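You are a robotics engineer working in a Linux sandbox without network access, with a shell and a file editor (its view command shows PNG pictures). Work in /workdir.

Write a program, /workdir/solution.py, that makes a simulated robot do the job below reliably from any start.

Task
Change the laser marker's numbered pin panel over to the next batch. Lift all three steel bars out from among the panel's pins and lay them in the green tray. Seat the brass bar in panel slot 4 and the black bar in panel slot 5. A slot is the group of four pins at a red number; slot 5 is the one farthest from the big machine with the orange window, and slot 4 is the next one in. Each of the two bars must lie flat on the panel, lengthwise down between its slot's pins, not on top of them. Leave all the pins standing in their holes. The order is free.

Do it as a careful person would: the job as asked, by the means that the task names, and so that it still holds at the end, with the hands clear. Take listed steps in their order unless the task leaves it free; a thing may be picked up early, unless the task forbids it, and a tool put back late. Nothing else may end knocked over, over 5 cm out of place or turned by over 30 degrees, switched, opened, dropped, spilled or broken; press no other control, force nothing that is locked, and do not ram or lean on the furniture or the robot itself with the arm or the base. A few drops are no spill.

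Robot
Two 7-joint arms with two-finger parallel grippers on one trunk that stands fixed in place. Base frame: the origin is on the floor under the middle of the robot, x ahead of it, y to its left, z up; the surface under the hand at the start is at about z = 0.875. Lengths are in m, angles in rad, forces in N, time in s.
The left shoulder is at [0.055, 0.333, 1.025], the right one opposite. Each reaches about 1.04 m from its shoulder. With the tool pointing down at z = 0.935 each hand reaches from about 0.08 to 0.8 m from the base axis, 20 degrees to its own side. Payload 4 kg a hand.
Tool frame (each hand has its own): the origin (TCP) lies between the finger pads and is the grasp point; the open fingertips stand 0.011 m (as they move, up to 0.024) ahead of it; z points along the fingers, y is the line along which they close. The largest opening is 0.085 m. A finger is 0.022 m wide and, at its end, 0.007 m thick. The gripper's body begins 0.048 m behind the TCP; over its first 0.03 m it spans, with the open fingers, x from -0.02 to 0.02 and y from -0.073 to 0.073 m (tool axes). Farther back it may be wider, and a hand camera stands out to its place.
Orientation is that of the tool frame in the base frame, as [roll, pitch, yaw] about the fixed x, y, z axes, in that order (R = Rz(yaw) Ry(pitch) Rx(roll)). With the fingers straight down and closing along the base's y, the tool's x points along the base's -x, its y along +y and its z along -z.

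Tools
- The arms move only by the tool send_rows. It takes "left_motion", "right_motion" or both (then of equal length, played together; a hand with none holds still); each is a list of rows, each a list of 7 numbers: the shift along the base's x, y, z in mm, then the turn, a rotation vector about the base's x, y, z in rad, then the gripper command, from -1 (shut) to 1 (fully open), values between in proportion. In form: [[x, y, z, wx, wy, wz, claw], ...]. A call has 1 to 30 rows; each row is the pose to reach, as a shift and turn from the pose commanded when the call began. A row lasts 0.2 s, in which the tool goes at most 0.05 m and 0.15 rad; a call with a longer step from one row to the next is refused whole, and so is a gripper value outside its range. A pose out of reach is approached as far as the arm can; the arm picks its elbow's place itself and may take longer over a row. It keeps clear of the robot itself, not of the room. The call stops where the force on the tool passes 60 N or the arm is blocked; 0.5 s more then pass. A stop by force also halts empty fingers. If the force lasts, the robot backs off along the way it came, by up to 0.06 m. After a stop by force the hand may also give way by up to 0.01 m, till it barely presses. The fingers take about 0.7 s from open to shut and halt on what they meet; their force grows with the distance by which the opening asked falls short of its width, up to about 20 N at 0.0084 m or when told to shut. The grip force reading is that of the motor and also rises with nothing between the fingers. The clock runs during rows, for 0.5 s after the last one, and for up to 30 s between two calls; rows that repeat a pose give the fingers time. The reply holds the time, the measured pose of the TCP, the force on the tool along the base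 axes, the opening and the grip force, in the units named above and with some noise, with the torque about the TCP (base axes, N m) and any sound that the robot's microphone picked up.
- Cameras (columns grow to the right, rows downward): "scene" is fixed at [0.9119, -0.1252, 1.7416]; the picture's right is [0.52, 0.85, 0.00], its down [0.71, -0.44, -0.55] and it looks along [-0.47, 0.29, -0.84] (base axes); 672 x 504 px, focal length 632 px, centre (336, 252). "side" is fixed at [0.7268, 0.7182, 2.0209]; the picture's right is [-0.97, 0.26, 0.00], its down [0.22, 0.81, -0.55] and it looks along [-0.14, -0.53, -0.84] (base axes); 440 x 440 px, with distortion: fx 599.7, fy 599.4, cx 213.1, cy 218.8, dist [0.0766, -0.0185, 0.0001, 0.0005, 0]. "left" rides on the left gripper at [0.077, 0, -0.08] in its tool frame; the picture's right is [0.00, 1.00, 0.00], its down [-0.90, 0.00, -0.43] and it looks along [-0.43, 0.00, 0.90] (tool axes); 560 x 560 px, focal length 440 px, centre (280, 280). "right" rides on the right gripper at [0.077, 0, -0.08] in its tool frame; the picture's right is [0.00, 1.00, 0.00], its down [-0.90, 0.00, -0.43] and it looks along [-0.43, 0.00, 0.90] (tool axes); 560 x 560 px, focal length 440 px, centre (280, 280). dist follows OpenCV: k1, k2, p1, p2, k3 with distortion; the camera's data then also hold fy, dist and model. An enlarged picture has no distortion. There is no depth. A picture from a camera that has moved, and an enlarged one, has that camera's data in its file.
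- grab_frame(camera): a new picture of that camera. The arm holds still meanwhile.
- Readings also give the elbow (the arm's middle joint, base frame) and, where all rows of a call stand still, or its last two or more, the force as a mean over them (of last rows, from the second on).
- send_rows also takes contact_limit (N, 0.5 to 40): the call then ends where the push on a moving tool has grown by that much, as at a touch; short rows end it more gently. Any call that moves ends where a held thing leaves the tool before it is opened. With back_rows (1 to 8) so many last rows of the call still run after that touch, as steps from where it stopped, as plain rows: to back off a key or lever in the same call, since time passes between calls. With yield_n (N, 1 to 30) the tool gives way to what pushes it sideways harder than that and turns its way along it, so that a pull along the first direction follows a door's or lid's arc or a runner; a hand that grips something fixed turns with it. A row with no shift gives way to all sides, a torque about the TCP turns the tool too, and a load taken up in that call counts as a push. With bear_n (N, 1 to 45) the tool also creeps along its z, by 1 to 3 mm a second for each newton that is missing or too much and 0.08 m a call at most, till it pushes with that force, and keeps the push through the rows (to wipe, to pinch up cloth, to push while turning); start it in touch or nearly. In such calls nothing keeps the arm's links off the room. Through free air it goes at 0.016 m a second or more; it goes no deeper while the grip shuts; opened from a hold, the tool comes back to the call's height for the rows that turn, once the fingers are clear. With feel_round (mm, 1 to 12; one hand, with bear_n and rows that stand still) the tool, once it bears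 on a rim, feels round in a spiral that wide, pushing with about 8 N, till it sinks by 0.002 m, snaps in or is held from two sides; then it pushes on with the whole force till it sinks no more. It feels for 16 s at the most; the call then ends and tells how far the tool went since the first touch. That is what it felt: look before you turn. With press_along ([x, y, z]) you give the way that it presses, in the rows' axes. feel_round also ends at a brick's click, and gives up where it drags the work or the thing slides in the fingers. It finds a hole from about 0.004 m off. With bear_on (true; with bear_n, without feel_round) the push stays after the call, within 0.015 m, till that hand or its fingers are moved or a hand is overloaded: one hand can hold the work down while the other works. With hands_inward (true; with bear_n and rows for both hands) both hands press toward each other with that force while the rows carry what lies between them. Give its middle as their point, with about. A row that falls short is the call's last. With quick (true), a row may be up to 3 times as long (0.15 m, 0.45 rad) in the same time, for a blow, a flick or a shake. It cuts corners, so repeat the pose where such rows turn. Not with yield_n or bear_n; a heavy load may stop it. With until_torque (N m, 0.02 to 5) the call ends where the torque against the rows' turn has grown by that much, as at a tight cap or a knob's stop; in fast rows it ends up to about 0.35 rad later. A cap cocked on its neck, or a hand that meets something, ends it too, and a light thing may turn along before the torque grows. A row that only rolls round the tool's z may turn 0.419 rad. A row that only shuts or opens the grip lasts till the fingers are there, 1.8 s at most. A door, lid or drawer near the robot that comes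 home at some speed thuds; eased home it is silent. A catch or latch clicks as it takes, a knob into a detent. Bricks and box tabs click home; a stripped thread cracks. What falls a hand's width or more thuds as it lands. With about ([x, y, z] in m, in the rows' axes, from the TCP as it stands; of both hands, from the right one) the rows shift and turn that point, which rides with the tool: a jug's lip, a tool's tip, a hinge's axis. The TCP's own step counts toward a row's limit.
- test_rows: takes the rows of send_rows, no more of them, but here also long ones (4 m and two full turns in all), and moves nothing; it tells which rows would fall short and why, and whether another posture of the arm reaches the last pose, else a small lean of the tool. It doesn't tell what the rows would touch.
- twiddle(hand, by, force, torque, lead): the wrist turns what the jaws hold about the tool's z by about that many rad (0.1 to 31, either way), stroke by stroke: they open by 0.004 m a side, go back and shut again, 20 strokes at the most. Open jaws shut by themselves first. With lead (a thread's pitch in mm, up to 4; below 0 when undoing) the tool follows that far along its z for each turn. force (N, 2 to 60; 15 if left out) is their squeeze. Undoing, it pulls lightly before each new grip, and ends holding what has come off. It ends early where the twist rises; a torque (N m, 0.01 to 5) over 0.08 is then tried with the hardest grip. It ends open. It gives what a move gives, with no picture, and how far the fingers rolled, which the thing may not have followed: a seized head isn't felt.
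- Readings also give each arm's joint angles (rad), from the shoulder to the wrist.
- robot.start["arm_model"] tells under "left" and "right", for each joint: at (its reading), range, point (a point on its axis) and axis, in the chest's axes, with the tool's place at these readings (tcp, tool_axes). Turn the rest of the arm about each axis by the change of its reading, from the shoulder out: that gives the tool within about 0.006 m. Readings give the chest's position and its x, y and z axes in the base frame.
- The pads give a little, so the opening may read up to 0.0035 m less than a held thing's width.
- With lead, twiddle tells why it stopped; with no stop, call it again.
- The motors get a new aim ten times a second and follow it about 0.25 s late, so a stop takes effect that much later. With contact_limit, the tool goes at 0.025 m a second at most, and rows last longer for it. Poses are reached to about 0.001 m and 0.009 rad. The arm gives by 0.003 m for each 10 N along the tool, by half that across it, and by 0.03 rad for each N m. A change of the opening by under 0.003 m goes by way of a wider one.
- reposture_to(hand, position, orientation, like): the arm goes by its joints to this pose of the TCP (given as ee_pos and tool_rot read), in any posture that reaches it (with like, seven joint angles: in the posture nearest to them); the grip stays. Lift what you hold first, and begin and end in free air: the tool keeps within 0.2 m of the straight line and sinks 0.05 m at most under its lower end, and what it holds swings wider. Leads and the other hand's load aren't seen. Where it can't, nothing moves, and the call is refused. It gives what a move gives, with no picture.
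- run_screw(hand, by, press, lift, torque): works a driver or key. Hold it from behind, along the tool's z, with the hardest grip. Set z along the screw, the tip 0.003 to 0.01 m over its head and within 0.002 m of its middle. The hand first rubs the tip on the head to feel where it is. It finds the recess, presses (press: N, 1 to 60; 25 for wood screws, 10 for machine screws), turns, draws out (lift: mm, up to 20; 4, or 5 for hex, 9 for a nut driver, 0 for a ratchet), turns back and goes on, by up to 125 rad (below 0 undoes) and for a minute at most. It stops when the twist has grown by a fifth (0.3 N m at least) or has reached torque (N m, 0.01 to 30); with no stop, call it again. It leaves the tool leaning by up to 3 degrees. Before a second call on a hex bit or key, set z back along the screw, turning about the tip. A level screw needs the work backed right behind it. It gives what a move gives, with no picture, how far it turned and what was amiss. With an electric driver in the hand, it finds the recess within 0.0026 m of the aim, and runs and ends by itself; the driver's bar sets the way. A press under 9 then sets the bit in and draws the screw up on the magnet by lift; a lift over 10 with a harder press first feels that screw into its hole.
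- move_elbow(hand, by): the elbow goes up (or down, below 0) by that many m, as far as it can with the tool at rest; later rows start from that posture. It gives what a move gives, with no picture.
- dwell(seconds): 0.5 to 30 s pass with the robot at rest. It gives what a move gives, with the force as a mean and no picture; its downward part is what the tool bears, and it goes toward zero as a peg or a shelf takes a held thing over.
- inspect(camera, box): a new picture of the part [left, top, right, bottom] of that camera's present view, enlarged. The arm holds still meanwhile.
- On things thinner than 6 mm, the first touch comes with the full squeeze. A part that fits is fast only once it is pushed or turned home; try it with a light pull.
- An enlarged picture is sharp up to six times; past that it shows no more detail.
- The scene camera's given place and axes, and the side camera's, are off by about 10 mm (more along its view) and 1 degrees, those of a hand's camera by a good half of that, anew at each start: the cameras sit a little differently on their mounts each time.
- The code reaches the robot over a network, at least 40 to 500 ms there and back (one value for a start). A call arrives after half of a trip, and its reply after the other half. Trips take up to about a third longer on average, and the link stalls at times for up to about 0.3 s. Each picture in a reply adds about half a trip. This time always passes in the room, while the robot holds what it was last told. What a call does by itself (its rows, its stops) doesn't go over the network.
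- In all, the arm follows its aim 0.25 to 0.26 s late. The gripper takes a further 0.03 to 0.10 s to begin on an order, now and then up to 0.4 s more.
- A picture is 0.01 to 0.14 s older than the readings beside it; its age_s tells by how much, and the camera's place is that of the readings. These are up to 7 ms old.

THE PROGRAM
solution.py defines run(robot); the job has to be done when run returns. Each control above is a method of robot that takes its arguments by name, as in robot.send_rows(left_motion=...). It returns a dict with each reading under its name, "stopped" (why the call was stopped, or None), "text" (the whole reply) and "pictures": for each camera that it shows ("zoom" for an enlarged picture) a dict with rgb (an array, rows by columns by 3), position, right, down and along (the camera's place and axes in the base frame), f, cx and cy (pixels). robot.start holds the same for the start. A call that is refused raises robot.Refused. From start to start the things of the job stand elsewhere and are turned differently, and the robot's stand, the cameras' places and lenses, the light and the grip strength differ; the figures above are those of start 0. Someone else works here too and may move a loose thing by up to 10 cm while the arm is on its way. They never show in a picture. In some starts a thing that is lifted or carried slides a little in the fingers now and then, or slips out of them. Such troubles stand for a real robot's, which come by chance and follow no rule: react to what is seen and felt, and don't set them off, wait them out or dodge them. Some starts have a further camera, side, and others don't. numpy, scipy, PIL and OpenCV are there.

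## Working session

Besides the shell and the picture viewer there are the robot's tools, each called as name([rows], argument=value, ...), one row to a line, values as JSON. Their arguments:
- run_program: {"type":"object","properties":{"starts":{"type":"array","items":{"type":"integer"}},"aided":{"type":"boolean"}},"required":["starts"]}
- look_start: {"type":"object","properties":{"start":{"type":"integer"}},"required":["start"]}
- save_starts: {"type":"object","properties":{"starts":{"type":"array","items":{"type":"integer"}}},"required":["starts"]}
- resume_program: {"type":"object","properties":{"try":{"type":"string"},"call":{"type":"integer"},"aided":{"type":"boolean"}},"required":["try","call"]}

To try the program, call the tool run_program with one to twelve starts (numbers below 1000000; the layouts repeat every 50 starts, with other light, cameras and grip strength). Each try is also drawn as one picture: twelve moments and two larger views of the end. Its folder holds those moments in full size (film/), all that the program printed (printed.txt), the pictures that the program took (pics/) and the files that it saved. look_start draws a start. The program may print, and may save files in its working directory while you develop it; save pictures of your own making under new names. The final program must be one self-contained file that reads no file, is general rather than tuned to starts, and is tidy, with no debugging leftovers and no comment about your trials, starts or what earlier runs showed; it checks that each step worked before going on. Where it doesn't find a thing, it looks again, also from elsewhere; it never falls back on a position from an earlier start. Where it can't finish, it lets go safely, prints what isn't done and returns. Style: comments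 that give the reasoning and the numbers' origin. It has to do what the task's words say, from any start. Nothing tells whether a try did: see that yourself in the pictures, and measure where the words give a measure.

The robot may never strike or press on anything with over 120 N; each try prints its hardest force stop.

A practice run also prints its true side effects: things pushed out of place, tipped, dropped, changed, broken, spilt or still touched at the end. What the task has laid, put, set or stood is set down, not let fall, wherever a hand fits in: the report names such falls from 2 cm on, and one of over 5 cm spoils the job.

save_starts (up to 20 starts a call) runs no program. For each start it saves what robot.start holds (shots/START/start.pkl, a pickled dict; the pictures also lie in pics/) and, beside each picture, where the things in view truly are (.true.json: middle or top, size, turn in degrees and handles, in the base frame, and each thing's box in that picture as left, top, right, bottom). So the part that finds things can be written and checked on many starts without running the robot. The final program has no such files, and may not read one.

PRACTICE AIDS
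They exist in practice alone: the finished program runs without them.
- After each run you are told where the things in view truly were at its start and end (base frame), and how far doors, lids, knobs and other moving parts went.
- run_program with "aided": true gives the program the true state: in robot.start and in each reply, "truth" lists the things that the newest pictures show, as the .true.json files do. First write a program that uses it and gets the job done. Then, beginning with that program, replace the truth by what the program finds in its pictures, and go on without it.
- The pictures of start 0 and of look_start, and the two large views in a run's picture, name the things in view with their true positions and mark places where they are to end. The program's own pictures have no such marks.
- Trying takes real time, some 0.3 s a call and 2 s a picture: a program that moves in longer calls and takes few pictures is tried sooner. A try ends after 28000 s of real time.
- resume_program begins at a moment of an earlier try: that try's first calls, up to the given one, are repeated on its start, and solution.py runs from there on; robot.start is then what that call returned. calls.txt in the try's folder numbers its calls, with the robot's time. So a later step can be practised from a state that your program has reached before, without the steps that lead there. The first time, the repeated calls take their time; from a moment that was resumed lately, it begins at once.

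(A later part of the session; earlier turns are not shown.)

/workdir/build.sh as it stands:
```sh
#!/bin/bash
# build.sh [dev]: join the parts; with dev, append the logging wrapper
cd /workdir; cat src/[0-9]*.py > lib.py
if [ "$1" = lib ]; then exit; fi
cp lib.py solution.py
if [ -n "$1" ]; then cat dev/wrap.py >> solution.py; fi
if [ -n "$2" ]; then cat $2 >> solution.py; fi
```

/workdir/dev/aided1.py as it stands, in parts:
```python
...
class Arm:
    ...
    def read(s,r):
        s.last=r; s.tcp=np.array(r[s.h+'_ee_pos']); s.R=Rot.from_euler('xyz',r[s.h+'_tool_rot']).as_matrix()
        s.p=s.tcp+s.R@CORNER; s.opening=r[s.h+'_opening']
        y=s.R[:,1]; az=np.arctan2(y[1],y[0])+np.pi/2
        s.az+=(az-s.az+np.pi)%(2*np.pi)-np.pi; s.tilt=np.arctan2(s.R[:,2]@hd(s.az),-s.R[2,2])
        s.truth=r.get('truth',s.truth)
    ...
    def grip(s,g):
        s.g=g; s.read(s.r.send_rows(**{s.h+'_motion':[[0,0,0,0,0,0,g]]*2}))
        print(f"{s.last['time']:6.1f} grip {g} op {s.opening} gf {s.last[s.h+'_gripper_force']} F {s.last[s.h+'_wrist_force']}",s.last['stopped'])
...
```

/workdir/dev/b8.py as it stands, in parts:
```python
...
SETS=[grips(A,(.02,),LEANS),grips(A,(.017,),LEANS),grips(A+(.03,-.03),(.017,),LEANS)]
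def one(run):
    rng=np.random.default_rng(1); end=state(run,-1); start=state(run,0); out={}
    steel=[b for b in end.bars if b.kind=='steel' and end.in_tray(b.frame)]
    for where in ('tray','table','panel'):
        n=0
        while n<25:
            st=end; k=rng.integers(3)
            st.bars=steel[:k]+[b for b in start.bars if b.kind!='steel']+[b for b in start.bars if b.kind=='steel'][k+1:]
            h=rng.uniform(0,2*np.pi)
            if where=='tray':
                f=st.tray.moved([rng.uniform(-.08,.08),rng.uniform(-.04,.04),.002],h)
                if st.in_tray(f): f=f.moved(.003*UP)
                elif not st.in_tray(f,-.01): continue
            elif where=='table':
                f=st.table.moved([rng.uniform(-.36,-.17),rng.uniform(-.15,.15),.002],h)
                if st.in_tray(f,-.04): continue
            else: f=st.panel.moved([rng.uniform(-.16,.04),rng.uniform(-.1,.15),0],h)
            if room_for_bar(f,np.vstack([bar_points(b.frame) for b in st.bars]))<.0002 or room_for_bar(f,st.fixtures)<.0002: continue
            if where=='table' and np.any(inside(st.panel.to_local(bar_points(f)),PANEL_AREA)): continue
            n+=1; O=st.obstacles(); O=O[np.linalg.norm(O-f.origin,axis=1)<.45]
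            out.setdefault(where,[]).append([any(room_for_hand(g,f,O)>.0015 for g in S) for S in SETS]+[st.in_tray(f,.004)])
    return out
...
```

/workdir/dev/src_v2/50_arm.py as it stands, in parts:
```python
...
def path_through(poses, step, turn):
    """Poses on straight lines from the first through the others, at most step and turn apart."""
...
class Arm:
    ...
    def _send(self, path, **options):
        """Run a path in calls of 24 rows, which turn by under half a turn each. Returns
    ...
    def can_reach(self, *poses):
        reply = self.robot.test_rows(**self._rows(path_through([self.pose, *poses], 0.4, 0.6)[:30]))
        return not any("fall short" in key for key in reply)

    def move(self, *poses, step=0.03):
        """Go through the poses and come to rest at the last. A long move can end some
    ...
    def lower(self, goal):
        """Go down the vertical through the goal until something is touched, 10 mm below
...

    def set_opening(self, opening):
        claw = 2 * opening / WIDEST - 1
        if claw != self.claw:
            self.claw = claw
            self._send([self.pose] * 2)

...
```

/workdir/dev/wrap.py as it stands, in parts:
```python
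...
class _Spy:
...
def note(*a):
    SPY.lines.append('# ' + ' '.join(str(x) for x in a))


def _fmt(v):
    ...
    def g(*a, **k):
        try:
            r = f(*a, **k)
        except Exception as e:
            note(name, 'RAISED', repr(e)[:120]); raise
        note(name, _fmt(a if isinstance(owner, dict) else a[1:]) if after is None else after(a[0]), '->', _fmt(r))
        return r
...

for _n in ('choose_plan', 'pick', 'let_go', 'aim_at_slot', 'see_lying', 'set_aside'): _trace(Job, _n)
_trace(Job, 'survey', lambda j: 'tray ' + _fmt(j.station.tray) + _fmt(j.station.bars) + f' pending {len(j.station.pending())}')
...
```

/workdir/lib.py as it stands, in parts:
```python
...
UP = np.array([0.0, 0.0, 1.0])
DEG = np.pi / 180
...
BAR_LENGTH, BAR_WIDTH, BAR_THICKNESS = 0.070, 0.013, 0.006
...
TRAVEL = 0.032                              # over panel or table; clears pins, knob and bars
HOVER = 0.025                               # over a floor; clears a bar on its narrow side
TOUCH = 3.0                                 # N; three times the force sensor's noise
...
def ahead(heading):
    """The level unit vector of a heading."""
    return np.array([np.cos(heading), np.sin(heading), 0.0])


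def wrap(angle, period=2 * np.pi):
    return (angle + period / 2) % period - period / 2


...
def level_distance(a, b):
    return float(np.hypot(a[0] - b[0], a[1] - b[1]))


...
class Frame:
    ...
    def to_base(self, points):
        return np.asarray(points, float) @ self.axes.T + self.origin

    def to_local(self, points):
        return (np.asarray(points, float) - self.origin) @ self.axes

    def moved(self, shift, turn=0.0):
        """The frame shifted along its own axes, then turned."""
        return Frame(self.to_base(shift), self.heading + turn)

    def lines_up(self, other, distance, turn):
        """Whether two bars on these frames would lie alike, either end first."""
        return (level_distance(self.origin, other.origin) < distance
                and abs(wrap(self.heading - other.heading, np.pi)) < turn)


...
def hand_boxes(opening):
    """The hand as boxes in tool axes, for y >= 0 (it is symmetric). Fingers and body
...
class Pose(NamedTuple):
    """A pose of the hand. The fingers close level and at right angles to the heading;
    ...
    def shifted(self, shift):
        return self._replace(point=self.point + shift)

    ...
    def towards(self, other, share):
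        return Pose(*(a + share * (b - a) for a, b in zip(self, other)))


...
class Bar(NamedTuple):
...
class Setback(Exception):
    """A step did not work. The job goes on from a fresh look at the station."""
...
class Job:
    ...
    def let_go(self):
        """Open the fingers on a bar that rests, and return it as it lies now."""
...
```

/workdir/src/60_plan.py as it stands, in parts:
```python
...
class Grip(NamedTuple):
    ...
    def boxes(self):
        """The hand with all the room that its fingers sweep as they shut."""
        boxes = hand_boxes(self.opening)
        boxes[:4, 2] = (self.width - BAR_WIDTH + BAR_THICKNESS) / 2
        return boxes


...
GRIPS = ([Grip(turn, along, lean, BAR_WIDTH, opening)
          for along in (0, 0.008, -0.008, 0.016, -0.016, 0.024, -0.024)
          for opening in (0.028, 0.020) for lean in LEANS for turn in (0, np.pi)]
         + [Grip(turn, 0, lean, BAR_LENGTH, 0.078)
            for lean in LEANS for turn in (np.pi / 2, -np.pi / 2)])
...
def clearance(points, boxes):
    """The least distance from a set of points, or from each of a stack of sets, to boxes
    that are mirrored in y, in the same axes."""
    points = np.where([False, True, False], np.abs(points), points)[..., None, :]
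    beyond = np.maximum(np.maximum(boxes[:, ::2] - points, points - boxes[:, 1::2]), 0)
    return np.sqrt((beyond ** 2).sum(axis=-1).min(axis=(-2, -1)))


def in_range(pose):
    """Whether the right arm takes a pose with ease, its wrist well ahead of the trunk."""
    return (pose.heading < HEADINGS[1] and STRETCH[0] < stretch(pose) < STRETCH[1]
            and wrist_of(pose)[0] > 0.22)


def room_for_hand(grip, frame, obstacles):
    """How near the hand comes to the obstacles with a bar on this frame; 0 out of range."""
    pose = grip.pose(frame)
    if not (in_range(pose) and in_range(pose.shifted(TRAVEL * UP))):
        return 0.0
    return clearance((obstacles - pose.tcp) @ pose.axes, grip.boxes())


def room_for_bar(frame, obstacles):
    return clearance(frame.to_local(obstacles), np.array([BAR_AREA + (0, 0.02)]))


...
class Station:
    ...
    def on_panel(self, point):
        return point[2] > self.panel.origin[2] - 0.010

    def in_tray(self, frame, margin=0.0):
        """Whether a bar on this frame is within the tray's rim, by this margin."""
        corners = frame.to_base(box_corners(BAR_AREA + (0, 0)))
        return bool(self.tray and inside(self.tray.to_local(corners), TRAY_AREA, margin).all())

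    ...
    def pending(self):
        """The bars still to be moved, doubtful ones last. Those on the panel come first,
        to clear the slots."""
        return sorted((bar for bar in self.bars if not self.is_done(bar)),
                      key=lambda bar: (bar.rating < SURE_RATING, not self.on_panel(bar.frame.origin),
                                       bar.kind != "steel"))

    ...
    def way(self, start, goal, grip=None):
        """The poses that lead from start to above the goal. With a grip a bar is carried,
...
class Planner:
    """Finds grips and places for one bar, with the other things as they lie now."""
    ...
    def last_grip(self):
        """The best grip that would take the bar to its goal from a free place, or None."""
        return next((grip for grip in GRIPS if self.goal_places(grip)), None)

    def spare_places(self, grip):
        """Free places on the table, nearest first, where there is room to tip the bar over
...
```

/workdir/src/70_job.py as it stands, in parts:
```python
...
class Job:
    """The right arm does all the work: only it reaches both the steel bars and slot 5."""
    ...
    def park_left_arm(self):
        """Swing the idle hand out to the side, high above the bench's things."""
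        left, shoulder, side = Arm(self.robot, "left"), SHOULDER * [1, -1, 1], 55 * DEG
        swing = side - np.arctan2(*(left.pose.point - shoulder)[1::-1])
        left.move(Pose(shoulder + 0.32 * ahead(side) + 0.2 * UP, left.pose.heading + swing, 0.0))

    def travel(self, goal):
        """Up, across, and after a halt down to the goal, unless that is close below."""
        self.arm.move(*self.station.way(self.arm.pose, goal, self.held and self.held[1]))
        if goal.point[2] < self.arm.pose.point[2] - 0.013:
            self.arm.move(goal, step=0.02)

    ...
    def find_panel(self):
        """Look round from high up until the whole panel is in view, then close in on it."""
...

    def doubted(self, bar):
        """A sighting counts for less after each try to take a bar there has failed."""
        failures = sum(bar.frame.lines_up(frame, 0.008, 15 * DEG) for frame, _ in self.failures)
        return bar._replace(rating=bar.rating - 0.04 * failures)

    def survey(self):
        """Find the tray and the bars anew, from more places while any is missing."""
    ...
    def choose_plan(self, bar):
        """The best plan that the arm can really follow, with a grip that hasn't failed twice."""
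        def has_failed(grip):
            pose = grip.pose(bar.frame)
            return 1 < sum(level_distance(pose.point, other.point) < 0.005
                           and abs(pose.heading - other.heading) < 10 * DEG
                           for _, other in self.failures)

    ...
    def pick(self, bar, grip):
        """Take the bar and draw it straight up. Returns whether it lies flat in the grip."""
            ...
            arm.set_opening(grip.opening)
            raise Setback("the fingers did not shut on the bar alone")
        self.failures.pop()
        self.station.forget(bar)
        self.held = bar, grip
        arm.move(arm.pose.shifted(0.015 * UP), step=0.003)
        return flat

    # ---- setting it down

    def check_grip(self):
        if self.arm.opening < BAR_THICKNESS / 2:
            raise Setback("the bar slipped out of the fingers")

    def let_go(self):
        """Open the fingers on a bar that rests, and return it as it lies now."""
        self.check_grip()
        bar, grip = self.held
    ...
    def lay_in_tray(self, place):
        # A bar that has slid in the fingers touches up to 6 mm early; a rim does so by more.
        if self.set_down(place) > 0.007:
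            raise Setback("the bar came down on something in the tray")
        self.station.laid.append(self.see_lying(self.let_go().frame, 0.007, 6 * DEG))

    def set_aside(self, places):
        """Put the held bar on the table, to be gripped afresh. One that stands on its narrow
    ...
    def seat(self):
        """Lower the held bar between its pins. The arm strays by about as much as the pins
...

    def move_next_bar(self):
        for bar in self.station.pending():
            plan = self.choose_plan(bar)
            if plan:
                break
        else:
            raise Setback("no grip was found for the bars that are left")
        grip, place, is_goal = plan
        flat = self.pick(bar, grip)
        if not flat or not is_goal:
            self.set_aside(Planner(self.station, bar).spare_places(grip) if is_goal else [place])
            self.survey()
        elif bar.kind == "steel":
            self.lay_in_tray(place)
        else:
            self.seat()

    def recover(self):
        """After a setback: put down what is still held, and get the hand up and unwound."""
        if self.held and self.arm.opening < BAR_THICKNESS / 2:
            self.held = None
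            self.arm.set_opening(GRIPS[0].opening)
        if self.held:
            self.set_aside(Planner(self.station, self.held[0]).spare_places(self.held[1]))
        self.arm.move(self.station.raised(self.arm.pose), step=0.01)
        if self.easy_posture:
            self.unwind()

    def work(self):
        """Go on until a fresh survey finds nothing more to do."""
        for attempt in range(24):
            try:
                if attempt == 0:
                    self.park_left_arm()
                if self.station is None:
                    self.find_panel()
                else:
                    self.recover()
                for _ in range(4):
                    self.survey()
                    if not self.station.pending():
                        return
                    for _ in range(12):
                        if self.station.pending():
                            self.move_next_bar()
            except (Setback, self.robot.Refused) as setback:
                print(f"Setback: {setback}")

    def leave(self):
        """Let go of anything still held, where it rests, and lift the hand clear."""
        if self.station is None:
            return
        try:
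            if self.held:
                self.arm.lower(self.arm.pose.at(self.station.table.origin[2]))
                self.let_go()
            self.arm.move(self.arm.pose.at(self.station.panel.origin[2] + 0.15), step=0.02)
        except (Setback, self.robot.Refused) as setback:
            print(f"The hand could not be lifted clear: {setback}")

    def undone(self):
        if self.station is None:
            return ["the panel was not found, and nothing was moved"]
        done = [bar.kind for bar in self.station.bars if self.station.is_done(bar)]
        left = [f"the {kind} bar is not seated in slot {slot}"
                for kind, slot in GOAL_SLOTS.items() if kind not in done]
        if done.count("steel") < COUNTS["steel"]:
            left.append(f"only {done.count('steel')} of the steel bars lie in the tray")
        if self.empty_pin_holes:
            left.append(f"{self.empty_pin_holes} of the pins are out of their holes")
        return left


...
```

```bash
cd /workdir && python - <<'E'
p='src/60_plan.py'; s=open(p).read()
s=s.replace('''def room_for_hand(grip, frame, obstacles):
    """How near the hand comes to the obstacles with a bar on this frame; 0 out of range."""
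    pose = grip.pose(frame)
    if not (in_range(pose) and in_range(pose.shifted(TRAVEL * UP))):
        return 0.0
    return clearance((obstacles - pose.tcp) @ pose.axes, grip.boxes())
''','''def room_at(pose, boxes, obstacles):
    """How near the hand, given as boxes, comes to the obstacles; 0 out of range."""
    if not (in_range(pose) and in_range(pose.shifted(TRAVEL * UP))):
        return 0.0
    return clearance((obstacles - pose.tcp) @ pose.axes, boxes)


def room_for_hand(grip, frame, obstacles):
    return room_at(grip.pose(frame), grip.boxes(), obstacles)
''')
s=s.replace("for opening in (0.028, 0.020)","for opening in (0.028, 0.018)")
s+='''
    def drags(self):
        """Ways to draw a bar that no grip fits to where one does, shortest first: the first
        and the last pose of the shut fingertips on its top."""
        frame, obstacles = self.bar.frame, self.obstacles
        top = frame.to_base(BAR_THICKNESS * UP)
        poses = [Pose(top, heading * DEG, lean)
                 for lean in LEANS for heading in (45, 25, 65, 5, 85, -15, 105, -35, 125)]
        for distance, direction in itertools.product((0.010, 0.018, 0.026), range(0, 360, 30)):
            goal = frame.moved(distance * ahead(direction * DEG))
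            if room_for_bar(goal, obstacles) < 0.002:
                continue
            if not any(room_for_hand(grip, goal, obstacles) > 0.004 for grip in GRIPS):
                continue
            for start in poses:
                end = start.shifted(goal.origin - frame.origin)
                if all(room_at(start.towards(end, share), hand_boxes(0.0), obstacles) > 0.001
                       for share in (0, 0.5, 1)):
                    yield start, end
                    break
'''
open(p,'w').write(s)
E
./build.sh lib; cd dev; python - <<'E'
s=open('b8.py').read()
s=s.replace("out.setdefault(where,[]).append([any(room_for_hand(g,f,O)>.0015 for g in S) for S in SETS]+[st.in_tray(f,.004)])",
"""g=any(room_for_hand(g,f,O)>.0015 for g in GRIPS); d=None if g else next(Planner(st,Bar('steel',f,.5)).drags(),None)
            out.setdefault(where,[]).append([g,g or bool(d),g or bool(d),st.in_tray(f,.004)])
            if not g and not d: print(run,where,np.round((st.panel if where=='panel' else st.tray).to_local(f.origin),3),round(wrap(f.heading-(st.panel if where=='panel' else st.tray).heading,np.pi)/DEG))""")
open('b9.py','w').write(s)
E
time python b9.py
```

```text
012_start3 tray [-0.079  0.012  0.005] -81
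012_start3 tray [-0.056  0.037  0.005] 9
012_start3 panel [ 0.036 -0.051  0.   ] -68
012_start12 tray [-0.057  0.036  0.002] -18
012_start12 tray [-0.056  0.037  0.005] 9
012_start12 panel [ 0.036 -0.051  0.   ] -68
011_start19 tray [-0.079  0.012  0.005] -81
011_start19 panel [0.018 0.126 0.   ] -71
011_start14 panel [0.018 0.126 0.   ] -71
012_start16 panel [ 0.036 -0.051  0.   ] -68
012_start23 tray [-0.056  0.037  0.005] 9
012_start23 panel [0.018 0.126 0.   ] -71
011_start20 tray [-0.079  0.012  0.005] -81
011_start20 tray [-0.056  0.037  0.005] 9
011_start20 panel [ 0.036 -0.051  0.   ] -68
011_start5 panel [ 0.036 -0.051  0.   ] -68
011_start2 tray [0.03  0.    0.005] -30
011_start2 panel [ 0.036 -0.051  0.   ] -68
012_start26 panel [ 0.036 -0.051  0.   ] -68
tray [0.8  0.96 0.96] or lies in tray [0.86 0.97 0.97] [0, 1, 2, 2, 1, 0, 2, 0, 1, 0]
table [1. 1. 1.] or lies in tray [1. 1. 1.] [0, 0, 0, 0, 0, 0, 0, 0, 0, 0]
panel [0.91 0.96 0.96] or lies in tray [0.91 0.96 0.96] [1, 1, 1, 1, 1, 1, 1, 1, 1, 1]
real	0m34.134s
user	0m46.779s
sys	0m13.411s
```

```bash
cd /workdir && python - <<'E'
p='src/60_plan.py'; s=open(p).read()
s=s.replace('''        frame, obstacles = self.bar.frame, self.obstacles
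        top = frame''','''        if self.last_grip() is None:
            return
        frame, obstacles = self.bar.frame, self.obstacles
        top = frame''')
open(p,'w').write(s)

p='src/50_arm.py'; s=open(p).read()
s=s.replace('''    def set_opening(self, opening):''','''    def rub(self, shift, force):
        """Slide level by a shift, bearing down on what the fingers touch."""
        path = path_through([self.pose, self.pose.shifted(shift)], 0.002, 0.03)
        self._send(path, bear_n=force, press_along=[0, 0, -1])

    def set_opening(self, opening):''')
open(p,'w').write(s)

p='src/70_job.py'; s=open(p).read()
s=s.replace('''    def doubted(self, bar):
        """A sighting counts for less after each try to take a bar there has failed."""
        failures = sum(bar.frame.lines_up(frame, 0.008, 15 * DEG) for frame, _ in self.failures)
        return bar._replace(rating=bar.rating - 0.04 * failures)
''','''    def failed_poses(self, bar):
        return [pose for frame, pose in self.failures if bar.frame.lines_up(frame, 0.008, 15 * DEG)]

    def doubted(self, bar):
        """A sighting counts for less after each try to take a bar there has failed."""
        return bar._replace(rating=bar.rating - 0.04 * len(self.failed_poses(bar)))
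''')
s=s.replace('''                           for _, other in self.failures)''','''                           for other in self.failed_poses(bar))''')
s=s.replace('''    # ---- setting it down
''','''    def draw_free(self, bar):
        """Draw a hemmed-in bar to where the fingers fit, by another way after each failure.
        Returns whether there was a way to try."""
        arm, station, tries = self.arm, self.station, len(self.failed_poses(bar))
        for start, end in itertools.islice(Planner(station, bar).drags(), tries, tries + 6):
            if arm.can_reach(*station.way(arm.pose, start), start, end):
                self.failures.append((bar.frame, start))
                arm.set_opening(0.0)
                self.travel(start.shifted(HOVER * UP))
                arm.lower(start)
                arm.rub(end.point - start.point, TOUCH)
                arm.move(arm.pose.shifted(HOVER * UP), step=0.005)
                return True
        return False

    # ---- setting it down
''')
a=s.index("    def move_next_bar(self):"); b=s.index("    def recover(self):")
s=s[:a]+'''    def move_next_bar(self):
        """Bring a bar to its goal or nearer to it. Returns False if there is none to move."""
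        for bar in self.station.pending():
            plan = self.choose_plan(bar)
            if plan:
                break
        else:
            return False
        grip, place, is_goal = plan
        flat = self.pick(bar, grip)
        if not flat or not is_goal:
            self.set_aside(Planner(self.station, bar).spare_places(grip) if is_goal else [place])
            self.survey()
        elif bar.kind == "steel":
            self.lay_in_tray(place)
        else:
            self.seat()
        return True

'''+s[b:]
a=s.index("    def work(self):"); b=s.index("    def leave(self):")
s=s[:a]+'''    def work(self):
        """Go on until a fresh survey finds nothing more to do, or three find no way to do it."""
        stuck = 0
        for attempt in range(30):
            try:
                if attempt == 0:
                    self.park_left_arm()
                if self.station is None:
                    self.find_panel()
                else:
                    self.recover()
                self.survey()
                if not self.station.pending():
                    return
                moves = 0
                while moves < 12 and self.move_next_bar():
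                    moves += 1
                if not moves and not any(map(self.draw_free, self.station.pending())):
                    stuck += 1
                    if stuck == 3:
                        return
            except (Setback, self.robot.Refused) as setback:
                print(f"Setback: {setback}")

'''+s[b:]
s=s.replace('''of the steel bars lie in the tray''','''of the steel bars are laid in the tray''')
s=s.replace('''"""After a setback: put down what is still held, and get the hand up and unwound."""''','''"""Put down what a setback has left in the fingers, and get the hand up and unwound."""''')
open(p,'w').write(s)
s=open('dev/wrap.py').read()
s=s.replace("'see_lying', 'set_aside')","'see_lying', 'set_aside', 'draw_free')")
open('dev/wrap.py','w').write(s)
E
cat > dev/hook.py <<'E'


# ---- development only: on a resumed try, count all but the stuck bars as laid
STUCK = [(0.4, -0.04), (0.519, -0.165)]
_survey = Job.survey


def _survey2(job):
    _survey(job)
    if not getattr(job, 'hooked', False):
        job.hooked = True
        job.station.laid = [b.frame for b in job.station.bars if min(level_distance(b.frame.origin, p) for p in STUCK) > 0.01]
        job.station.laid = [f for f in job.station.laid if job.station.in_tray(f) or job.station.on_panel(f.origin)]


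Job.survey = _survey2
GRIPS[:] = [g._replace(opening=0.022) if g.opening == 0.018 else g for g in GRIPS]
E
./build.sh dev dev/hook.py; grep -n "RAISED\|-> None$" runs/012_start23/trace.txt | grep -v survey | grep choose_plan | tail -16 | head -5 | cut -c1-100; awk '/choose_plan.*0.519, -0.16.*None/{print last} /^[0-9]/{last=$1" "$2" "$3}' runs/012_start23/trace.txt | head -4;  awk '/choose_plan.*None/{print last} /^[0-9]/{last=$1" "$2" "$3}' runs/012_start16/trace.txt | head -9; sed -n '440,446p' runs/012_start23/calls.txt | cut -c1-150
```

```text
516:# choose_plan [steelF([0.5196, -0.1648, 0.8771],75.0)r0.41] -> None
545:# choose_plan [steelF([0.5196, -0.1648, 0.8771],75.0)r0.41] -> None
575:# choose_plan [steelF([0.5196, -0.1648, 0.8771],75.0)r0.41] -> None
590:# choose_plan [steelF([0.5196, -0.1662, 0.8771],75.0)r0.40] -> None
602:# choose_plan [steelF([0.5196, -0.1662, 0.8771],75.0)r0.40] -> None
86 pic 22
108 pic 27
123 pic 30
175 pic 42
197 pic 47
217 602.1 send16
236 644.6 send16
249 pic 57
260 pic 61
440 1393.7 s send_rows
441 1398.5 s send_rows
442 1398.8 s grab_frame
443 1403.5 s send_rows
444 1403.8 s grab_frame
445 1410.2 s send_rows
446 1410.5 s grab_frame
```

resume_program(try="012_start16", call=260, aided=true)

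```text
start 16: the program ran to its end; ended at 922 s after 80 calls; force stops 0; side effects: none; picture: runs/013_start16/film.png
truly, at the start (base frame, m): steel bar middle [0.725, 0.25, 0.965], turned 135.0 degrees; done tray top [0.394, -0.005, 0.879], turned 80.0 degrees; brass bar middle [0.509, 0.085, 0.878], turned 135.0 degrees; panel slot 4 top [0.722, 0.247, 0.962], turned 135.0 degrees; black aluminium bar middle [0.58, 0.014, 0.88], turned 135.0 degrees; panel slot 5 top [0.672, 0.298, 0.962], turned 135.0 degrees; steel bar middle [0.773, 0.197, 0.965], turned 135.0 degrees; steel bar middle [0.823, 0.146, 0.965], turned 135.0 degrees; marked-parts tray middle [0.394, -0.005, 0.881], turned 80.0 degrees; locating pin middle [0.646, 0.287, 0.963], turned 135.0 degrees; locating pin middle [0.661, 0.272, 0.963], turned 135.0 degrees; locating pin middle [0.683, 0.324, 0.963], turned 135.0 degrees; locating pin middle [0.696, 0.236, 0.963], turned 135.0 degrees; locating pin middle [0.698, 0.309, 0.963], turned 135.0 degrees; locating pin middle [0.711, 0.221, 0.963], turned 135.0 degrees; locating pin middle [0.733, 0.273, 0.963], turned 135.0 degrees
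truly, at the end (base frame, m): steel bar middle [0.387, -0.045, 0.882], turned -131.0 degrees; done tray top [0.397, 0.0, 0.879], turned 79.0 degrees; brass bar middle [0.722, 0.248, 0.965], turned 135.0 degrees; panel slot 4 top [0.722, 0.247, 0.962], turned 135.0 degrees; black aluminium bar middle [0.672, 0.3, 0.965], turned 135.0 degrees; panel slot 5 top [0.672, 0.298, 0.962], turned 135.0 degrees; steel bar middle [0.404, 0.044, 0.882], turned -130.0 degrees; steel bar middle [0.396, -0.002, 0.882], turned -131.0 degrees; marked-parts tray middle [0.397, 0.0, 0.881], turned 79.0 degrees; gauge lever middle [0.356, 0.823, 1.07], turned to -0.0 degrees (shut 0.0, open 30.0); gauge plunger middle [0.392, 0.788, 1.012], slid to -0.0 (shut 0.0, open 0.014); degreaser spray middle [0.251, 0.845, 1.01], turned -60.0 degrees; thickness gauge middle [0.375, 0.771, 0.98], turned 135.0 degrees; station three button flap middle [0.613, -0.423, 0.893], turned to -0.0 degrees (shut 0.0, open 115.0); station three start button middle [0.618, -0.428, 0.891], slid to -0.0 (shut 0.0, open 0.004); glass cleaner spray trigger middle [0.181, 0.99, 1.1], turned to -0.0 degrees (shut 0.0, open 20.0)
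truly, parts that move: gauge lever turns from 0 (shut) to 30 (open) degrees: -0 at the start, -0 to -0 on the way, -0 at the end; gauge plunger slides from 0 (shut) to 14 (open) mm: -0 at the start, -0 to -0 on the way, -0 at the end; glass cleaner spray trigger turns from 0 (shut) to 20 (open) degrees: -0 at the start, -0 to -0 on the way, -0 at the end; station three button flap turns from 0 (shut) to 115 (open) degrees: -0 at the start, -0 to -0 on the way, -0 at the end; station three start button slides from 0 (shut) to 4 (open) mm: -0 at the start, -0 to -0 on the way, -0 at the end; station two button flap turns from 0 (shut) to 115 (open) degrees: -0 at the start, -0 to -0 on the way, -0 at the end; station two start button slides from 0 (shut) to 4 (open) mm: -0 at the start, -0 to -0 on the way, -0 at the end
The panel is changed over.
```

resume_program(try="012_start23", call=445, aided=true)

```text
start 23: the program ran to its end; ended at 1800 s after 144 calls; force stops 0; side effects: none; picture: runs/014_start23/film.png
truly, at the start (base frame, m): steel bar middle [0.69, 0.215, 0.965], turned 135.0 degrees; done tray top [0.489, -0.178, 0.881], turned -85.0 degrees; brass bar middle [0.474, 0.049, 0.878], turned 135.0 degrees; panel slot 4 top [0.687, 0.212, 0.962], turned 135.0 degrees; black aluminium bar middle [0.562, -0.016, 0.88], turned 179.0 degrees; panel slot 5 top [0.636, 0.262, 0.962], turned 135.0 degrees; steel bar middle [0.737, 0.161, 0.965], turned 135.0 degrees; steel bar middle [0.788, 0.111, 0.965], turned 135.0 degrees; gauge plunger middle [0.356, 0.752, 1.012], slid to -0.0 (shut 0.0, open 0.014); thickness gauge middle [0.339, 0.735, 0.98], turned 135.0 degrees; degreaser spray middle [0.216, 0.81, 1.01],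 turned -60.0 degrees; marked-parts tray middle [0.489, -0.178, 0.883], turned -85.0 degrees; parts scale middle [0.495, 0.608, 0.884], turned 135.0 degrees; parts scale tare button middle [0.517, 0.708, 0.894], slid to -0.0 (shut 0.0, open 0.002); glass cleaner spray middle [0.156, 0.919, 1.01], turned -75.0 degrees; locating pin middle [0.661, 0.201, 0.963], turned 135.0 degrees
truly, at the end (base frame, m): 
truly, parts that move: gauge plunger slides from 0 (shut) to 14 (open) mm: -0 at the start, -0 to -0 on the way, -0 at the end; parts scale tare button slides from 0 (shut) to 2 (open) mm: -0 at the start, -0 to -0 on the way, -0 at the end; station three button flap turns from 0 (shut) to 115 (open) degrees: -0 at the start, -0 to -0 on the way, -0 at the end; station three start button slides from 0 (shut) to 4 (open) mm: -0 at the start, -0 to -0 on the way, -0 at the end; station two button flap turns from 0 (shut) to 115 (open) degrees: -0 at the start, -0 to -0 on the way, -0 at the end; station two start button slides from 0 (shut) to 4 (open) mm: -0 at the start, -0 to -0 on the way, -0 at the end; station four button flap turns from 0 (shut) to 115 (open) degrees: -0 at the start, -0 to -0 on the way, -0 at the end; station four start button slides from 0 (shut) to 4 (open) mm: -0 at the start, -0 to -0 on the way, -0 at the end
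Setback: stopped in row 8 (right hand): the held thing left the tool; the commanded pose is now the measured one
Setback: the bar slipped out of the fingers
The panel is changed over.
```

```bash
cd /workdir; for r in 013_start16 014_start23; do echo == $r; grep -B9 -A0 "^# draw_free" runs/$r/trace.txt | cut -c1-170 | sed 's/ j\[.*\]//' ; grep -E "^# (choose_plan|survey)" runs/$r/trace.txt | sed -E 's/([0-9]\.[0-9]{3})[0-9]/\1/g; s/, /,/g' | cut -c1-230; done
```

```text
== 013_start16
# survey tray F([0.396,-0.002,0.875],79.5)[steelF([0.396,-0.002,0.880],140.0)r0.56 blackF([0.673,0.298,0.962],45.0)r0.52 steelF([0.648,0.160,0.962],45.0)r0.48 steelF([0.773,0.196,0.962],45.0)r0.47 brassF([0.722,0.247,0.962],45.0)r
# choose_plan [steelF([0.648,0.160,0.962],45.0)r0.48] -> [G(t0 a0 l46 o0.028) F([0.388,-0.046,0.880],139.5) True]
# choose_plan [steelF([0.773,0.196,0.962],45.0)r0.47] -> [G(t0 a0 l46 o0.028) F([0.405,0.042,0.880],139.5) True]
# survey tray F([0.396,0.000,0.875],79.5)[steelF([0.405,0.044,0.880],140.0)r0.54 blackF([0.673,0.298,0.962],45.0)r0.52 steelF([0.388,-0.044,0.880],140.0)r0.51 steelF([0.397,-0.001,0.880],140.0)r0.48 brassF([0.722,0.247,0.962],45.0
== 014_start23
# survey tray F([0.492,-0.168,0.874],94.5)[blackF([0.637,0.265,0.961],45.0)r0.55 steelF([0.498,-0.222,0.879],110.0)r0.52 brassF([0.702,0.224,0.961],50.0)r0.41 steelF([0.683,0.162,0.961],60.0)r0.41 steelF([0.629,-0.058,0.876],95.0)
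# choose_plan [steelF([0.683,0.162,0.961],60.0)r0.41] -> [G(t0 a0 l46 o0.028) F([0.487,-0.108,0.879],349.5) True]
# choose_plan [brassF([0.702,0.224,0.961],50.0)r0.41] -> [G(t0 a-0.016 l46 o0.028) F([0.520,0.032,0.875],45.0) False]
# survey tray F([0.492,-0.168,0.874],94.5)[steelF([0.486,-0.107,0.879],170.0)r0.52 blackF([0.637,0.265,0.961],45.0)r0.51 brassF([0.683,0.206,0.961],45.0)r0.45 steelF([0.498,-0.222,0.879],110.0)r0.43 steelF([0.631,-0.057,0.876],95.
# choose_plan [brassF([0.683,0.206,0.961],45.0)r0.45] -> [G(t0 a0 l46 o0.028) F([0.686,0.212,0.961],45.0) True]
# choose_plan [steelF([0.631,-0.057,0.876],95.0)r0.38] -> [G(t0 a0 l46 o0.028) F([0.491,-0.153,0.879],139.5) True]
# survey tray F([0.492,-0.168,0.874],94.5)[steelF([0.486,-0.107,0.879],170.0)r0.48 blackF([0.637,0.264,0.961],45.0)r0.47 steelF([0.500,-0.222,0.879],110.0)r0.46 brassF([0.687,0.210,0.961],45.0)r0.44 steelF([0.618,-0.052,0.876],50.
# choose_plan [steelF([0.618,-0.052,0.876],50.0)r0.36] -> [G(t0 a0 l46 o0.028) F([0.491,-0.153,0.879],139.5) True]
# survey tray F([0.492,-0.168,0.874],94.5)[blackF([0.637,0.265,0.961],45.0)r0.52 steelF([0.486,-0.107,0.879],170.0)r0.51 brassF([0.687,0.210,0.961],45.0)r0.45 steelF([0.487,-0.149,0.879],140.0)r0.45 steelF([0.500,-0.222,0.879],110
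```

View /workdir/runs/014_start23/film.png

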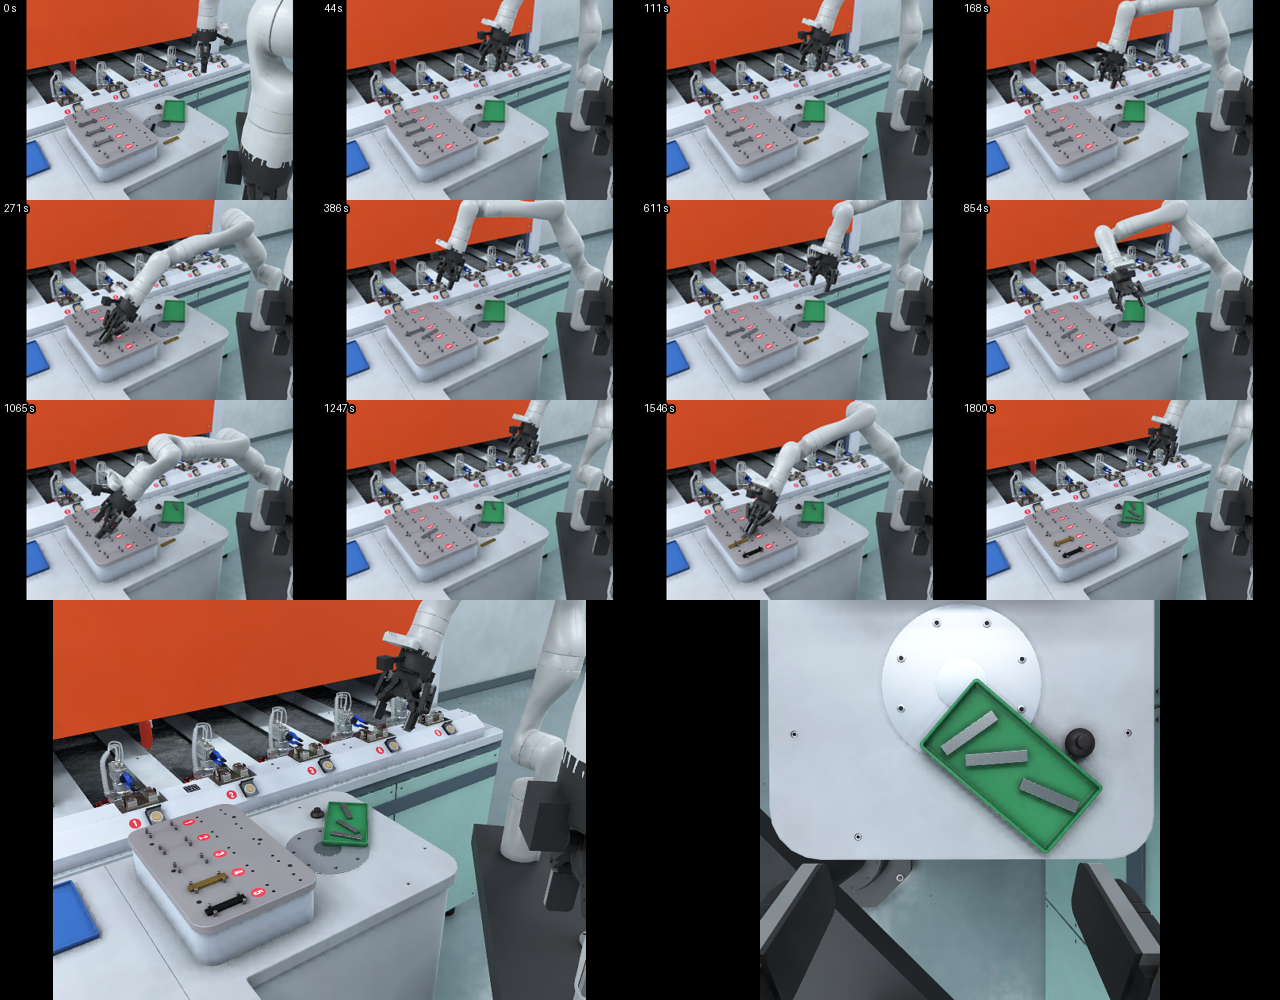

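```bash
cd /workdir && cat > dev/hook.py <<'E'


# ---- development only: put the first steel bars in awkward spots, to practise drawing them free
_lay = Job.lay_in_tray
_count = [0]


def _lay2(job, place):
    st, grip = job.station, job.held[1]
    _count[0] += 1
    if _count[0] > 2:
        return _lay(job, place)
    if _count[0] == 1:
        spots = [st.tray.moved([x, s * y, 0.015], s * a * DEG + t) for y, a in ((0.037, 0), (0.034, 15)) for x in (0.02, -0.02) for s in (1, -1) for t in (0, np.pi)]
        if int(job.robot.start['right_ee_pos'][1] * 1e4) % 2: spots = spots[8:] + spots[:8]
    else:
        spots = [st.panel.moved([-0.047, y, 0.012], a * DEG) for a in (-55, 55, -45, 45) for y in (0.07, 0.10)]
    for spot in spots:
        pose = grip.pose(spot)
        if in_range(pose) and job.arm.can_reach(*st.way(job.arm.pose, pose, grip), pose):
            job.travel(pose.shifted(0.02 * UP)); job.arm.move(pose, step=0.005); job.let_go()
            job.arm.move(pose.shifted(0.02 * UP), step=0.005)
            note('PLANTED', _fmt(spot))
            if _count[0] == 2: raise Setback('planted')
            return
    _lay(job, place)


Job.lay_in_tray = _lay2
E
./build.sh dev dev/hook.py
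```

```text
(no output)
```

run_program(starts=[3,6,8,9], aided=true)

```text
start 3: the program ran to its end; ended at 407 s after 162 calls; force stops 0; side effects: none; picture: runs/015_start3/film.png
truly, at the start (base frame, m): steel bar middle [0.69, 0.215, 0.965], turned 135.0 degrees; done tray top [0.372, -0.02, 0.879], turned 72.0 degrees; brass bar middle [0.474, 0.049, 0.878], turned 135.0 degrees; panel slot 4 top [0.687, 0.212, 0.962], turned 135.0 degrees; black aluminium bar middle [0.544, -0.021, 0.88], turned 135.0 degrees; panel slot 5 top [0.636, 0.262, 0.962], turned 135.0 degrees; steel bar middle [0.737, 0.161, 0.965], turned 135.0 degrees; steel bar middle [0.788, 0.111, 0.965], turned 135.0 degrees; locating pin middle [0.61, 0.251, 0.963], turned 135.0 degrees; locating pin middle [0.625, 0.236, 0.963], turned 135.0 degrees; locating pin middle [0.647, 0.288, 0.963], turned 135.0 degrees; locating pin middle [0.662, 0.273, 0.963], turned 135.0 degrees; marked-parts tray middle [0.372, -0.02, 0.881], turned 72.0 degrees; locating pin middle [0.661, 0.201, 0.963], turned 135.0 degrees; locating pin middle [0.698, 0.238, 0.963], turned 135.0 degrees; locating pin middle [0.676, 0.186, 0.963], turned 135.0 degrees
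truly, at the end (base frame, m): steel bar middle [0.355, -0.062, 0.882], turned -139.0 degrees; done tray top [0.372, -0.02, 0.879], turned 72.0 degrees; brass bar middle [0.687, 0.211, 0.965], turned 136.0 degrees; panel slot 4 top [0.687, 0.212, 0.962], turned 135.0 degrees; black aluminium bar middle [0.635, 0.263, 0.965], turned 135.0 degrees; panel slot 5 top [0.636, 0.262, 0.962], turned 135.0 degrees; steel bar middle [0.37, -0.017, 0.882], turned -139.0 degrees; steel bar middle [0.385, 0.023, 0.882], turned -138.0 degrees; gauge lever middle [0.321, 0.788, 1.07], turned to -0.0 degrees (shut 0.0, open 30.0); marked-parts tray middle [0.372, -0.02, 0.881], turned 72.0 degrees; gauge plunger middle [0.356, 0.752, 1.012], slid to -0.0 (shut 0.0, open 0.014); degreaser spray middle [0.216, 0.81, 1.01], turned -60.0 degrees; thickness gauge middle [0.339, 0.735, 0.98], turned 135.0 degrees; station three button flap middle [0.577, -0.459, 0.893], turned to -0.0 degrees (shut 0.0, open 115.0); station three start button middle [0.583, -0.464, 0.891], slid to -0.0 (shut 0.0, open 0.004); station two button flap middle [0.754, -0.282, 0.893], turned to -0.0 degrees (shut 0.0, open 115.0)
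truly, parts that move: gauge lever turns from 0 (shut) to 30 (open) degrees: -0 at the start, -0 to -0 on the way, -0 at the end; gauge plunger slides from 0 (shut) to 14 (open) mm: -0 at the start, -0 to -0 on the way, -0 at the end; station three button flap turns from 0 (shut) to 115 (open) degrees: -0 at the start, -0 to -0 on the way, -0 at the end; station three start button slides from 0 (shut) to 4 (open) mm: -0 at the start, -0 to -0 on the way, -0 at the end; station two button flap turns from 0 (shut) to 115 (open) degrees: -0 at the start, -0 to -0 on the way, -0 at the end; station two start button slides from 0 (shut) to 4 (open) mm: -0 at the start, -0 to -0 on the way, -0 at the end
Setback: planted
The panel is changed over.

start 6: the program ran to its end; ended at 688 s after 191 calls; force stops 0; side effects: none; picture: runs/015_start6/film.png
truly, at the start (base frame, m): steel bar middle [0.725, 0.179, 0.965], turned 135.0 degrees; done tray top [0.418, -0.086, 0.88], turned -48.0 degrees; brass bar middle [0.509, 0.014, 0.878], turned 135.0 degrees; panel slot 4 top [0.722, 0.176, 0.962], turned 135.0 degrees; black aluminium bar middle [0.566, -0.056, 0.88], turned 57.0 degrees; panel slot 5 top [0.672, 0.227, 0.962], turned 135.0 degrees; steel bar middle [0.773, 0.126, 0.965], turned 135.0 degrees; steel bar middle [0.823, 0.075, 0.965], turned 135.0 degrees; marked-parts tray middle [0.418, -0.086, 0.882], turned -48.0 degrees; locating pin middle [0.646, 0.216, 0.963], turned 135.0 degrees; locating pin middle [0.661, 0.201, 0.963], turned 135.0 degrees; locating pin middle [0.683, 0.253, 0.963], turned 135.0 degrees; locating pin middle [0.696, 0.165, 0.963], turned 135.0 degrees
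truly, at the end (base frame, m): steel bar middle [0.447, -0.115, 0.884], turned -168.0 degrees; done tray top [0.418, -0.086, 0.88], turned -48.0 degrees; brass bar middle [0.723, 0.175, 0.965], turned 135.0 degrees; panel slot 4 top [0.722, 0.176, 0.962], turned 135.0 degrees; black aluminium bar middle [0.673, 0.228, 0.965], turned 135.0 degrees; panel slot 5 top [0.672, 0.227, 0.962], turned 135.0 degrees; steel bar middle [0.423, -0.044, 0.883], turned -136.0 degrees; steel bar middle [0.382, -0.058, 0.883], turned -154.0 degrees; gauge lever middle [0.356, 0.753, 1.07], turned to -0.0 degrees (shut 0.0, open 30.0); marked-parts tray middle [0.418, -0.086, 0.882], turned -48.0 degrees; gauge plunger middle [0.392, 0.717, 1.012], slid to -0.0 (shut 0.0, open 0.014); degreaser spray middle [0.251, 0.774, 1.01], turned -60.0 degrees; thickness gauge middle [0.375, 0.7, 0.98], turned 135.0 degrees; glass cleaner spray middle [0.191, 0.884, 1.01], turned -75.0 degrees; station two button flap middle [0.79, -0.317, 0.893], turned to -0.0 degrees (shut 0.0, open 115.0)
truly, parts that move: gauge lever turns from 0 (shut) to 30 (open) degrees: -0 at the start, -0 to -0 on the way, -0 at the end; gauge plunger slides from 0 (shut) to 14 (open) mm: -0 at the start, -0 to -0 on the way, -0 at the end; station two button flap turns from 0 (shut) to 115 (open) degrees: -0 at the start, -0 to -0 on the way, -0 at the end; station two start button slides from 0 (shut) to 4 (open) mm: -0 at the start, -0 to -0 on the way, -0 at the end
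Setback: planted
Not done: only 2 of the steel bars are laid in the tray.

start 8: the program ran to its end; ended at 972 s after 290 calls; force stops 0; side effects: none; picture: runs/015_start8/film.png
truly, at the start (base frame, m): steel bar middle [0.725, 0.25, 0.965], turned 135.0 degrees; done tray top [0.453, -0.1, 0.88], turned -82.0 degrees; brass bar middle [0.509, 0.085, 0.878], turned 135.0 degrees; panel slot 4 top [0.722, 0.247, 0.962], turned 135.0 degrees; black aluminium bar middle [0.597, 0.033, 0.88], turned 143.0 degrees; panel slot 5 top [0.672, 0.298, 0.962], turned 135.0 degrees; steel bar middle [0.773, 0.197, 0.965], turned 135.0 degrees; steel bar middle [0.823, 0.146, 0.965], turned 135.0 degrees; marked-parts tray middle [0.453, -0.1, 0.882], turned -82.0 degrees; locating pin middle [0.646, 0.287, 0.963], turned 135.0 degrees; locating pin middle [0.661, 0.272, 0.963], turned 135.0 degrees; locating pin middle [0.683, 0.324, 0.963], turned 135.0 degrees; locating pin middle [0.698, 0.309, 0.963], turned 135.0 degrees; locating pin middle [0.696, 0.236, 0.963], turned 135.0 degrees; locating pin middle [0.711, 0.221, 0.963], turned 135.0 degrees; locating pin middle [0.733, 0.273, 0.963], turned 135.0 degrees
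truly, at the end (base frame, m): steel bar middle [0.443, -0.146, 0.883], turned 21.0 degrees; done tray top [0.454, -0.099, 0.88], turned -83.0 degrees; brass bar middle [0.725, 0.247, 0.965], turned 135.0 degrees; panel slot 4 top [0.722, 0.247, 0.962], turned 135.0 degrees; black aluminium bar middle [0.672, 0.298, 0.965], turned 135.0 degrees; panel slot 5 top [0.672, 0.298, 0.962], turned 135.0 degrees; steel bar middle [0.449, -0.057, 0.884], turned -143.0 degrees; steel bar middle [0.457, -0.115, 0.883], turned -143.0 degrees; marked-parts tray middle [0.454, -0.099, 0.882], turned -83.0 degrees; gauge lever middle [0.356, 0.823, 1.07], turned to -0.0 degrees (shut 0.0, open 30.0); gauge plunger middle [0.392, 0.788, 1.012], slid to -0.0 (shut 0.0, open 0.014); degreaser spray middle [0.251, 0.845, 1.01], turned -60.0 degrees; thickness gauge middle [0.375, 0.771, 0.98], turned 135.0 degrees; station three button flap middle [0.613, -0.423, 0.893], turned to -0.0 degrees (shut 0.0, open 115.0); station three start button middle [0.618, -0.428, 0.891], slid to -0.0 (shut 0.0, open 0.004); station two button flap middle [0.79, -0.246, 0.893], turned to -0.0 degrees (shut 0.0, open 115.0)
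truly, parts that move: gauge lever turns from 0 (shut) to 30 (open) degrees: -0 at the start, -0 to -0 on the way, -0 at the end; gauge plunger slides from 0 (shut) to 14 (open) mm: -0 at the start, -0 to -0 on the way, -0 at the end; station three button flap turns from 0 (shut) to 115 (open) degrees: -0 at the start, -0 to -0 on the way, -0 at the end; station three start button slides from 0 (shut) to 4 (open) mm: -0 at the start, -0 to -0 on the way, -0 at the end; station two button flap turns from 0 (shut) to 115 (open) degrees: -0 at the start, -0 to -0 on the way, -0 at the end; station two start button slides from 0 (shut) to 4 (open) mm: -0 at the start, -0 to -0 on the way, -0 at the end
Setback: planted
Setback: out of reach
The panel is changed over.

start 9: the program ran to its end; ended at 427 s after 165 calls; force stops 0; side effects: none; picture: runs/015_start9/film.png
truly, at the start (base frame, m): steel bar middle [0.69, 0.215, 0.965], turned 135.0 degrees; done tray top [0.355, -0.078, 0.88], turned -175.0 degrees; brass bar middle [0.474, 0.049, 0.878], turned 135.0 degrees; panel slot 4 top [0.687, 0.212, 0.962], turned 135.0 degrees; black aluminium bar middle [0.544, -0.021, 0.88], turned 135.0 degrees; panel slot 5 top [0.636, 0.262, 0.962], turned 135.0 degrees; steel bar middle [0.737, 0.161, 0.965], turned 135.0 degrees; steel bar middle [0.788, 0.111, 0.965], turned 135.0 degrees; marked-parts tray middle [0.355, -0.078, 0.882], turned -175.0 degrees; locating pin middle [0.61, 0.251, 0.963], turned 135.0 degrees; locating pin middle [0.625, 0.236, 0.963], turned 135.0 degrees; locating pin middle [0.647, 0.288, 0.963], turned 135.0 degrees; locating pin middle [0.662, 0.273, 0.963], turned 135.0 degrees; locating pin middle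 [0.661, 0.201, 0.963], turned 135.0 degrees; locating pin middle [0.676, 0.186, 0.963], turned 135.0 degrees; locating pin middle [0.698, 0.238, 0.963], turned 135.0 degrees
truly, at the end (base frame, m): steel bar middle [0.412, -0.072, 0.884], turned -161.0 degrees; done tray top [0.355, -0.078, 0.88], turned -175.0 degrees; brass bar middle [0.687, 0.211, 0.965], turned 135.0 degrees; panel slot 4 top [0.687, 0.212, 0.962], turned 135.0 degrees; black aluminium bar middle [0.638, 0.263, 0.965], turned 135.0 degrees; panel slot 5 top [0.636, 0.262, 0.962], turned 135.0 degrees; steel bar middle [0.322, -0.08, 0.883], turned -146.0 degrees; steel bar middle [0.368, -0.074, 0.883], turned -161.0 degrees; marked-parts tray middle [0.355, -0.078, 0.882], turned -175.0 degrees; gauge lever middle [0.321, 0.788, 1.07], turned to -0.0 degrees (shut 0.0, open 30.0); degreaser spray trigger middle [0.197, 0.841, 1.1], turned to -0.0 degrees (shut 0.0, open 20.0); gauge plunger middle [0.356, 0.752, 1.012], slid to -0.0 (shut 0.0, open 0.014); degreaser spray middle [0.216, 0.81, 1.01], turned -60.0 degrees; thickness gauge middle [0.339, 0.735, 0.98], turned 135.0 degrees; glass cleaner spray middle [0.156, 0.919, 1.01], turned -75.0 degrees; parts scale middle [0.495, 0.608, 0.884], turned 135.0 degrees
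truly, parts that move: gauge lever turns from 0 (shut) to 30 (open) degrees: -0 at the start, -0 to -0 on the way, -0 at the end; degreaser spray trigger turns from 0 (shut) to 20 (open) degrees: -0 at the start, -0 to -0 on the way, -0 at the end; gauge plunger slides from 0 (shut) to 14 (open) mm: -0 at the start, -0 to -0 on the way, -0 at the end
Setback: stopped in row 10 (right hand): the held thing left the tool; the commanded pose is now the measured one
Setback: stopped in row 8 (right hand): the held thing left the tool; the commanded pose is now the measured one
The panel is changed over.
```

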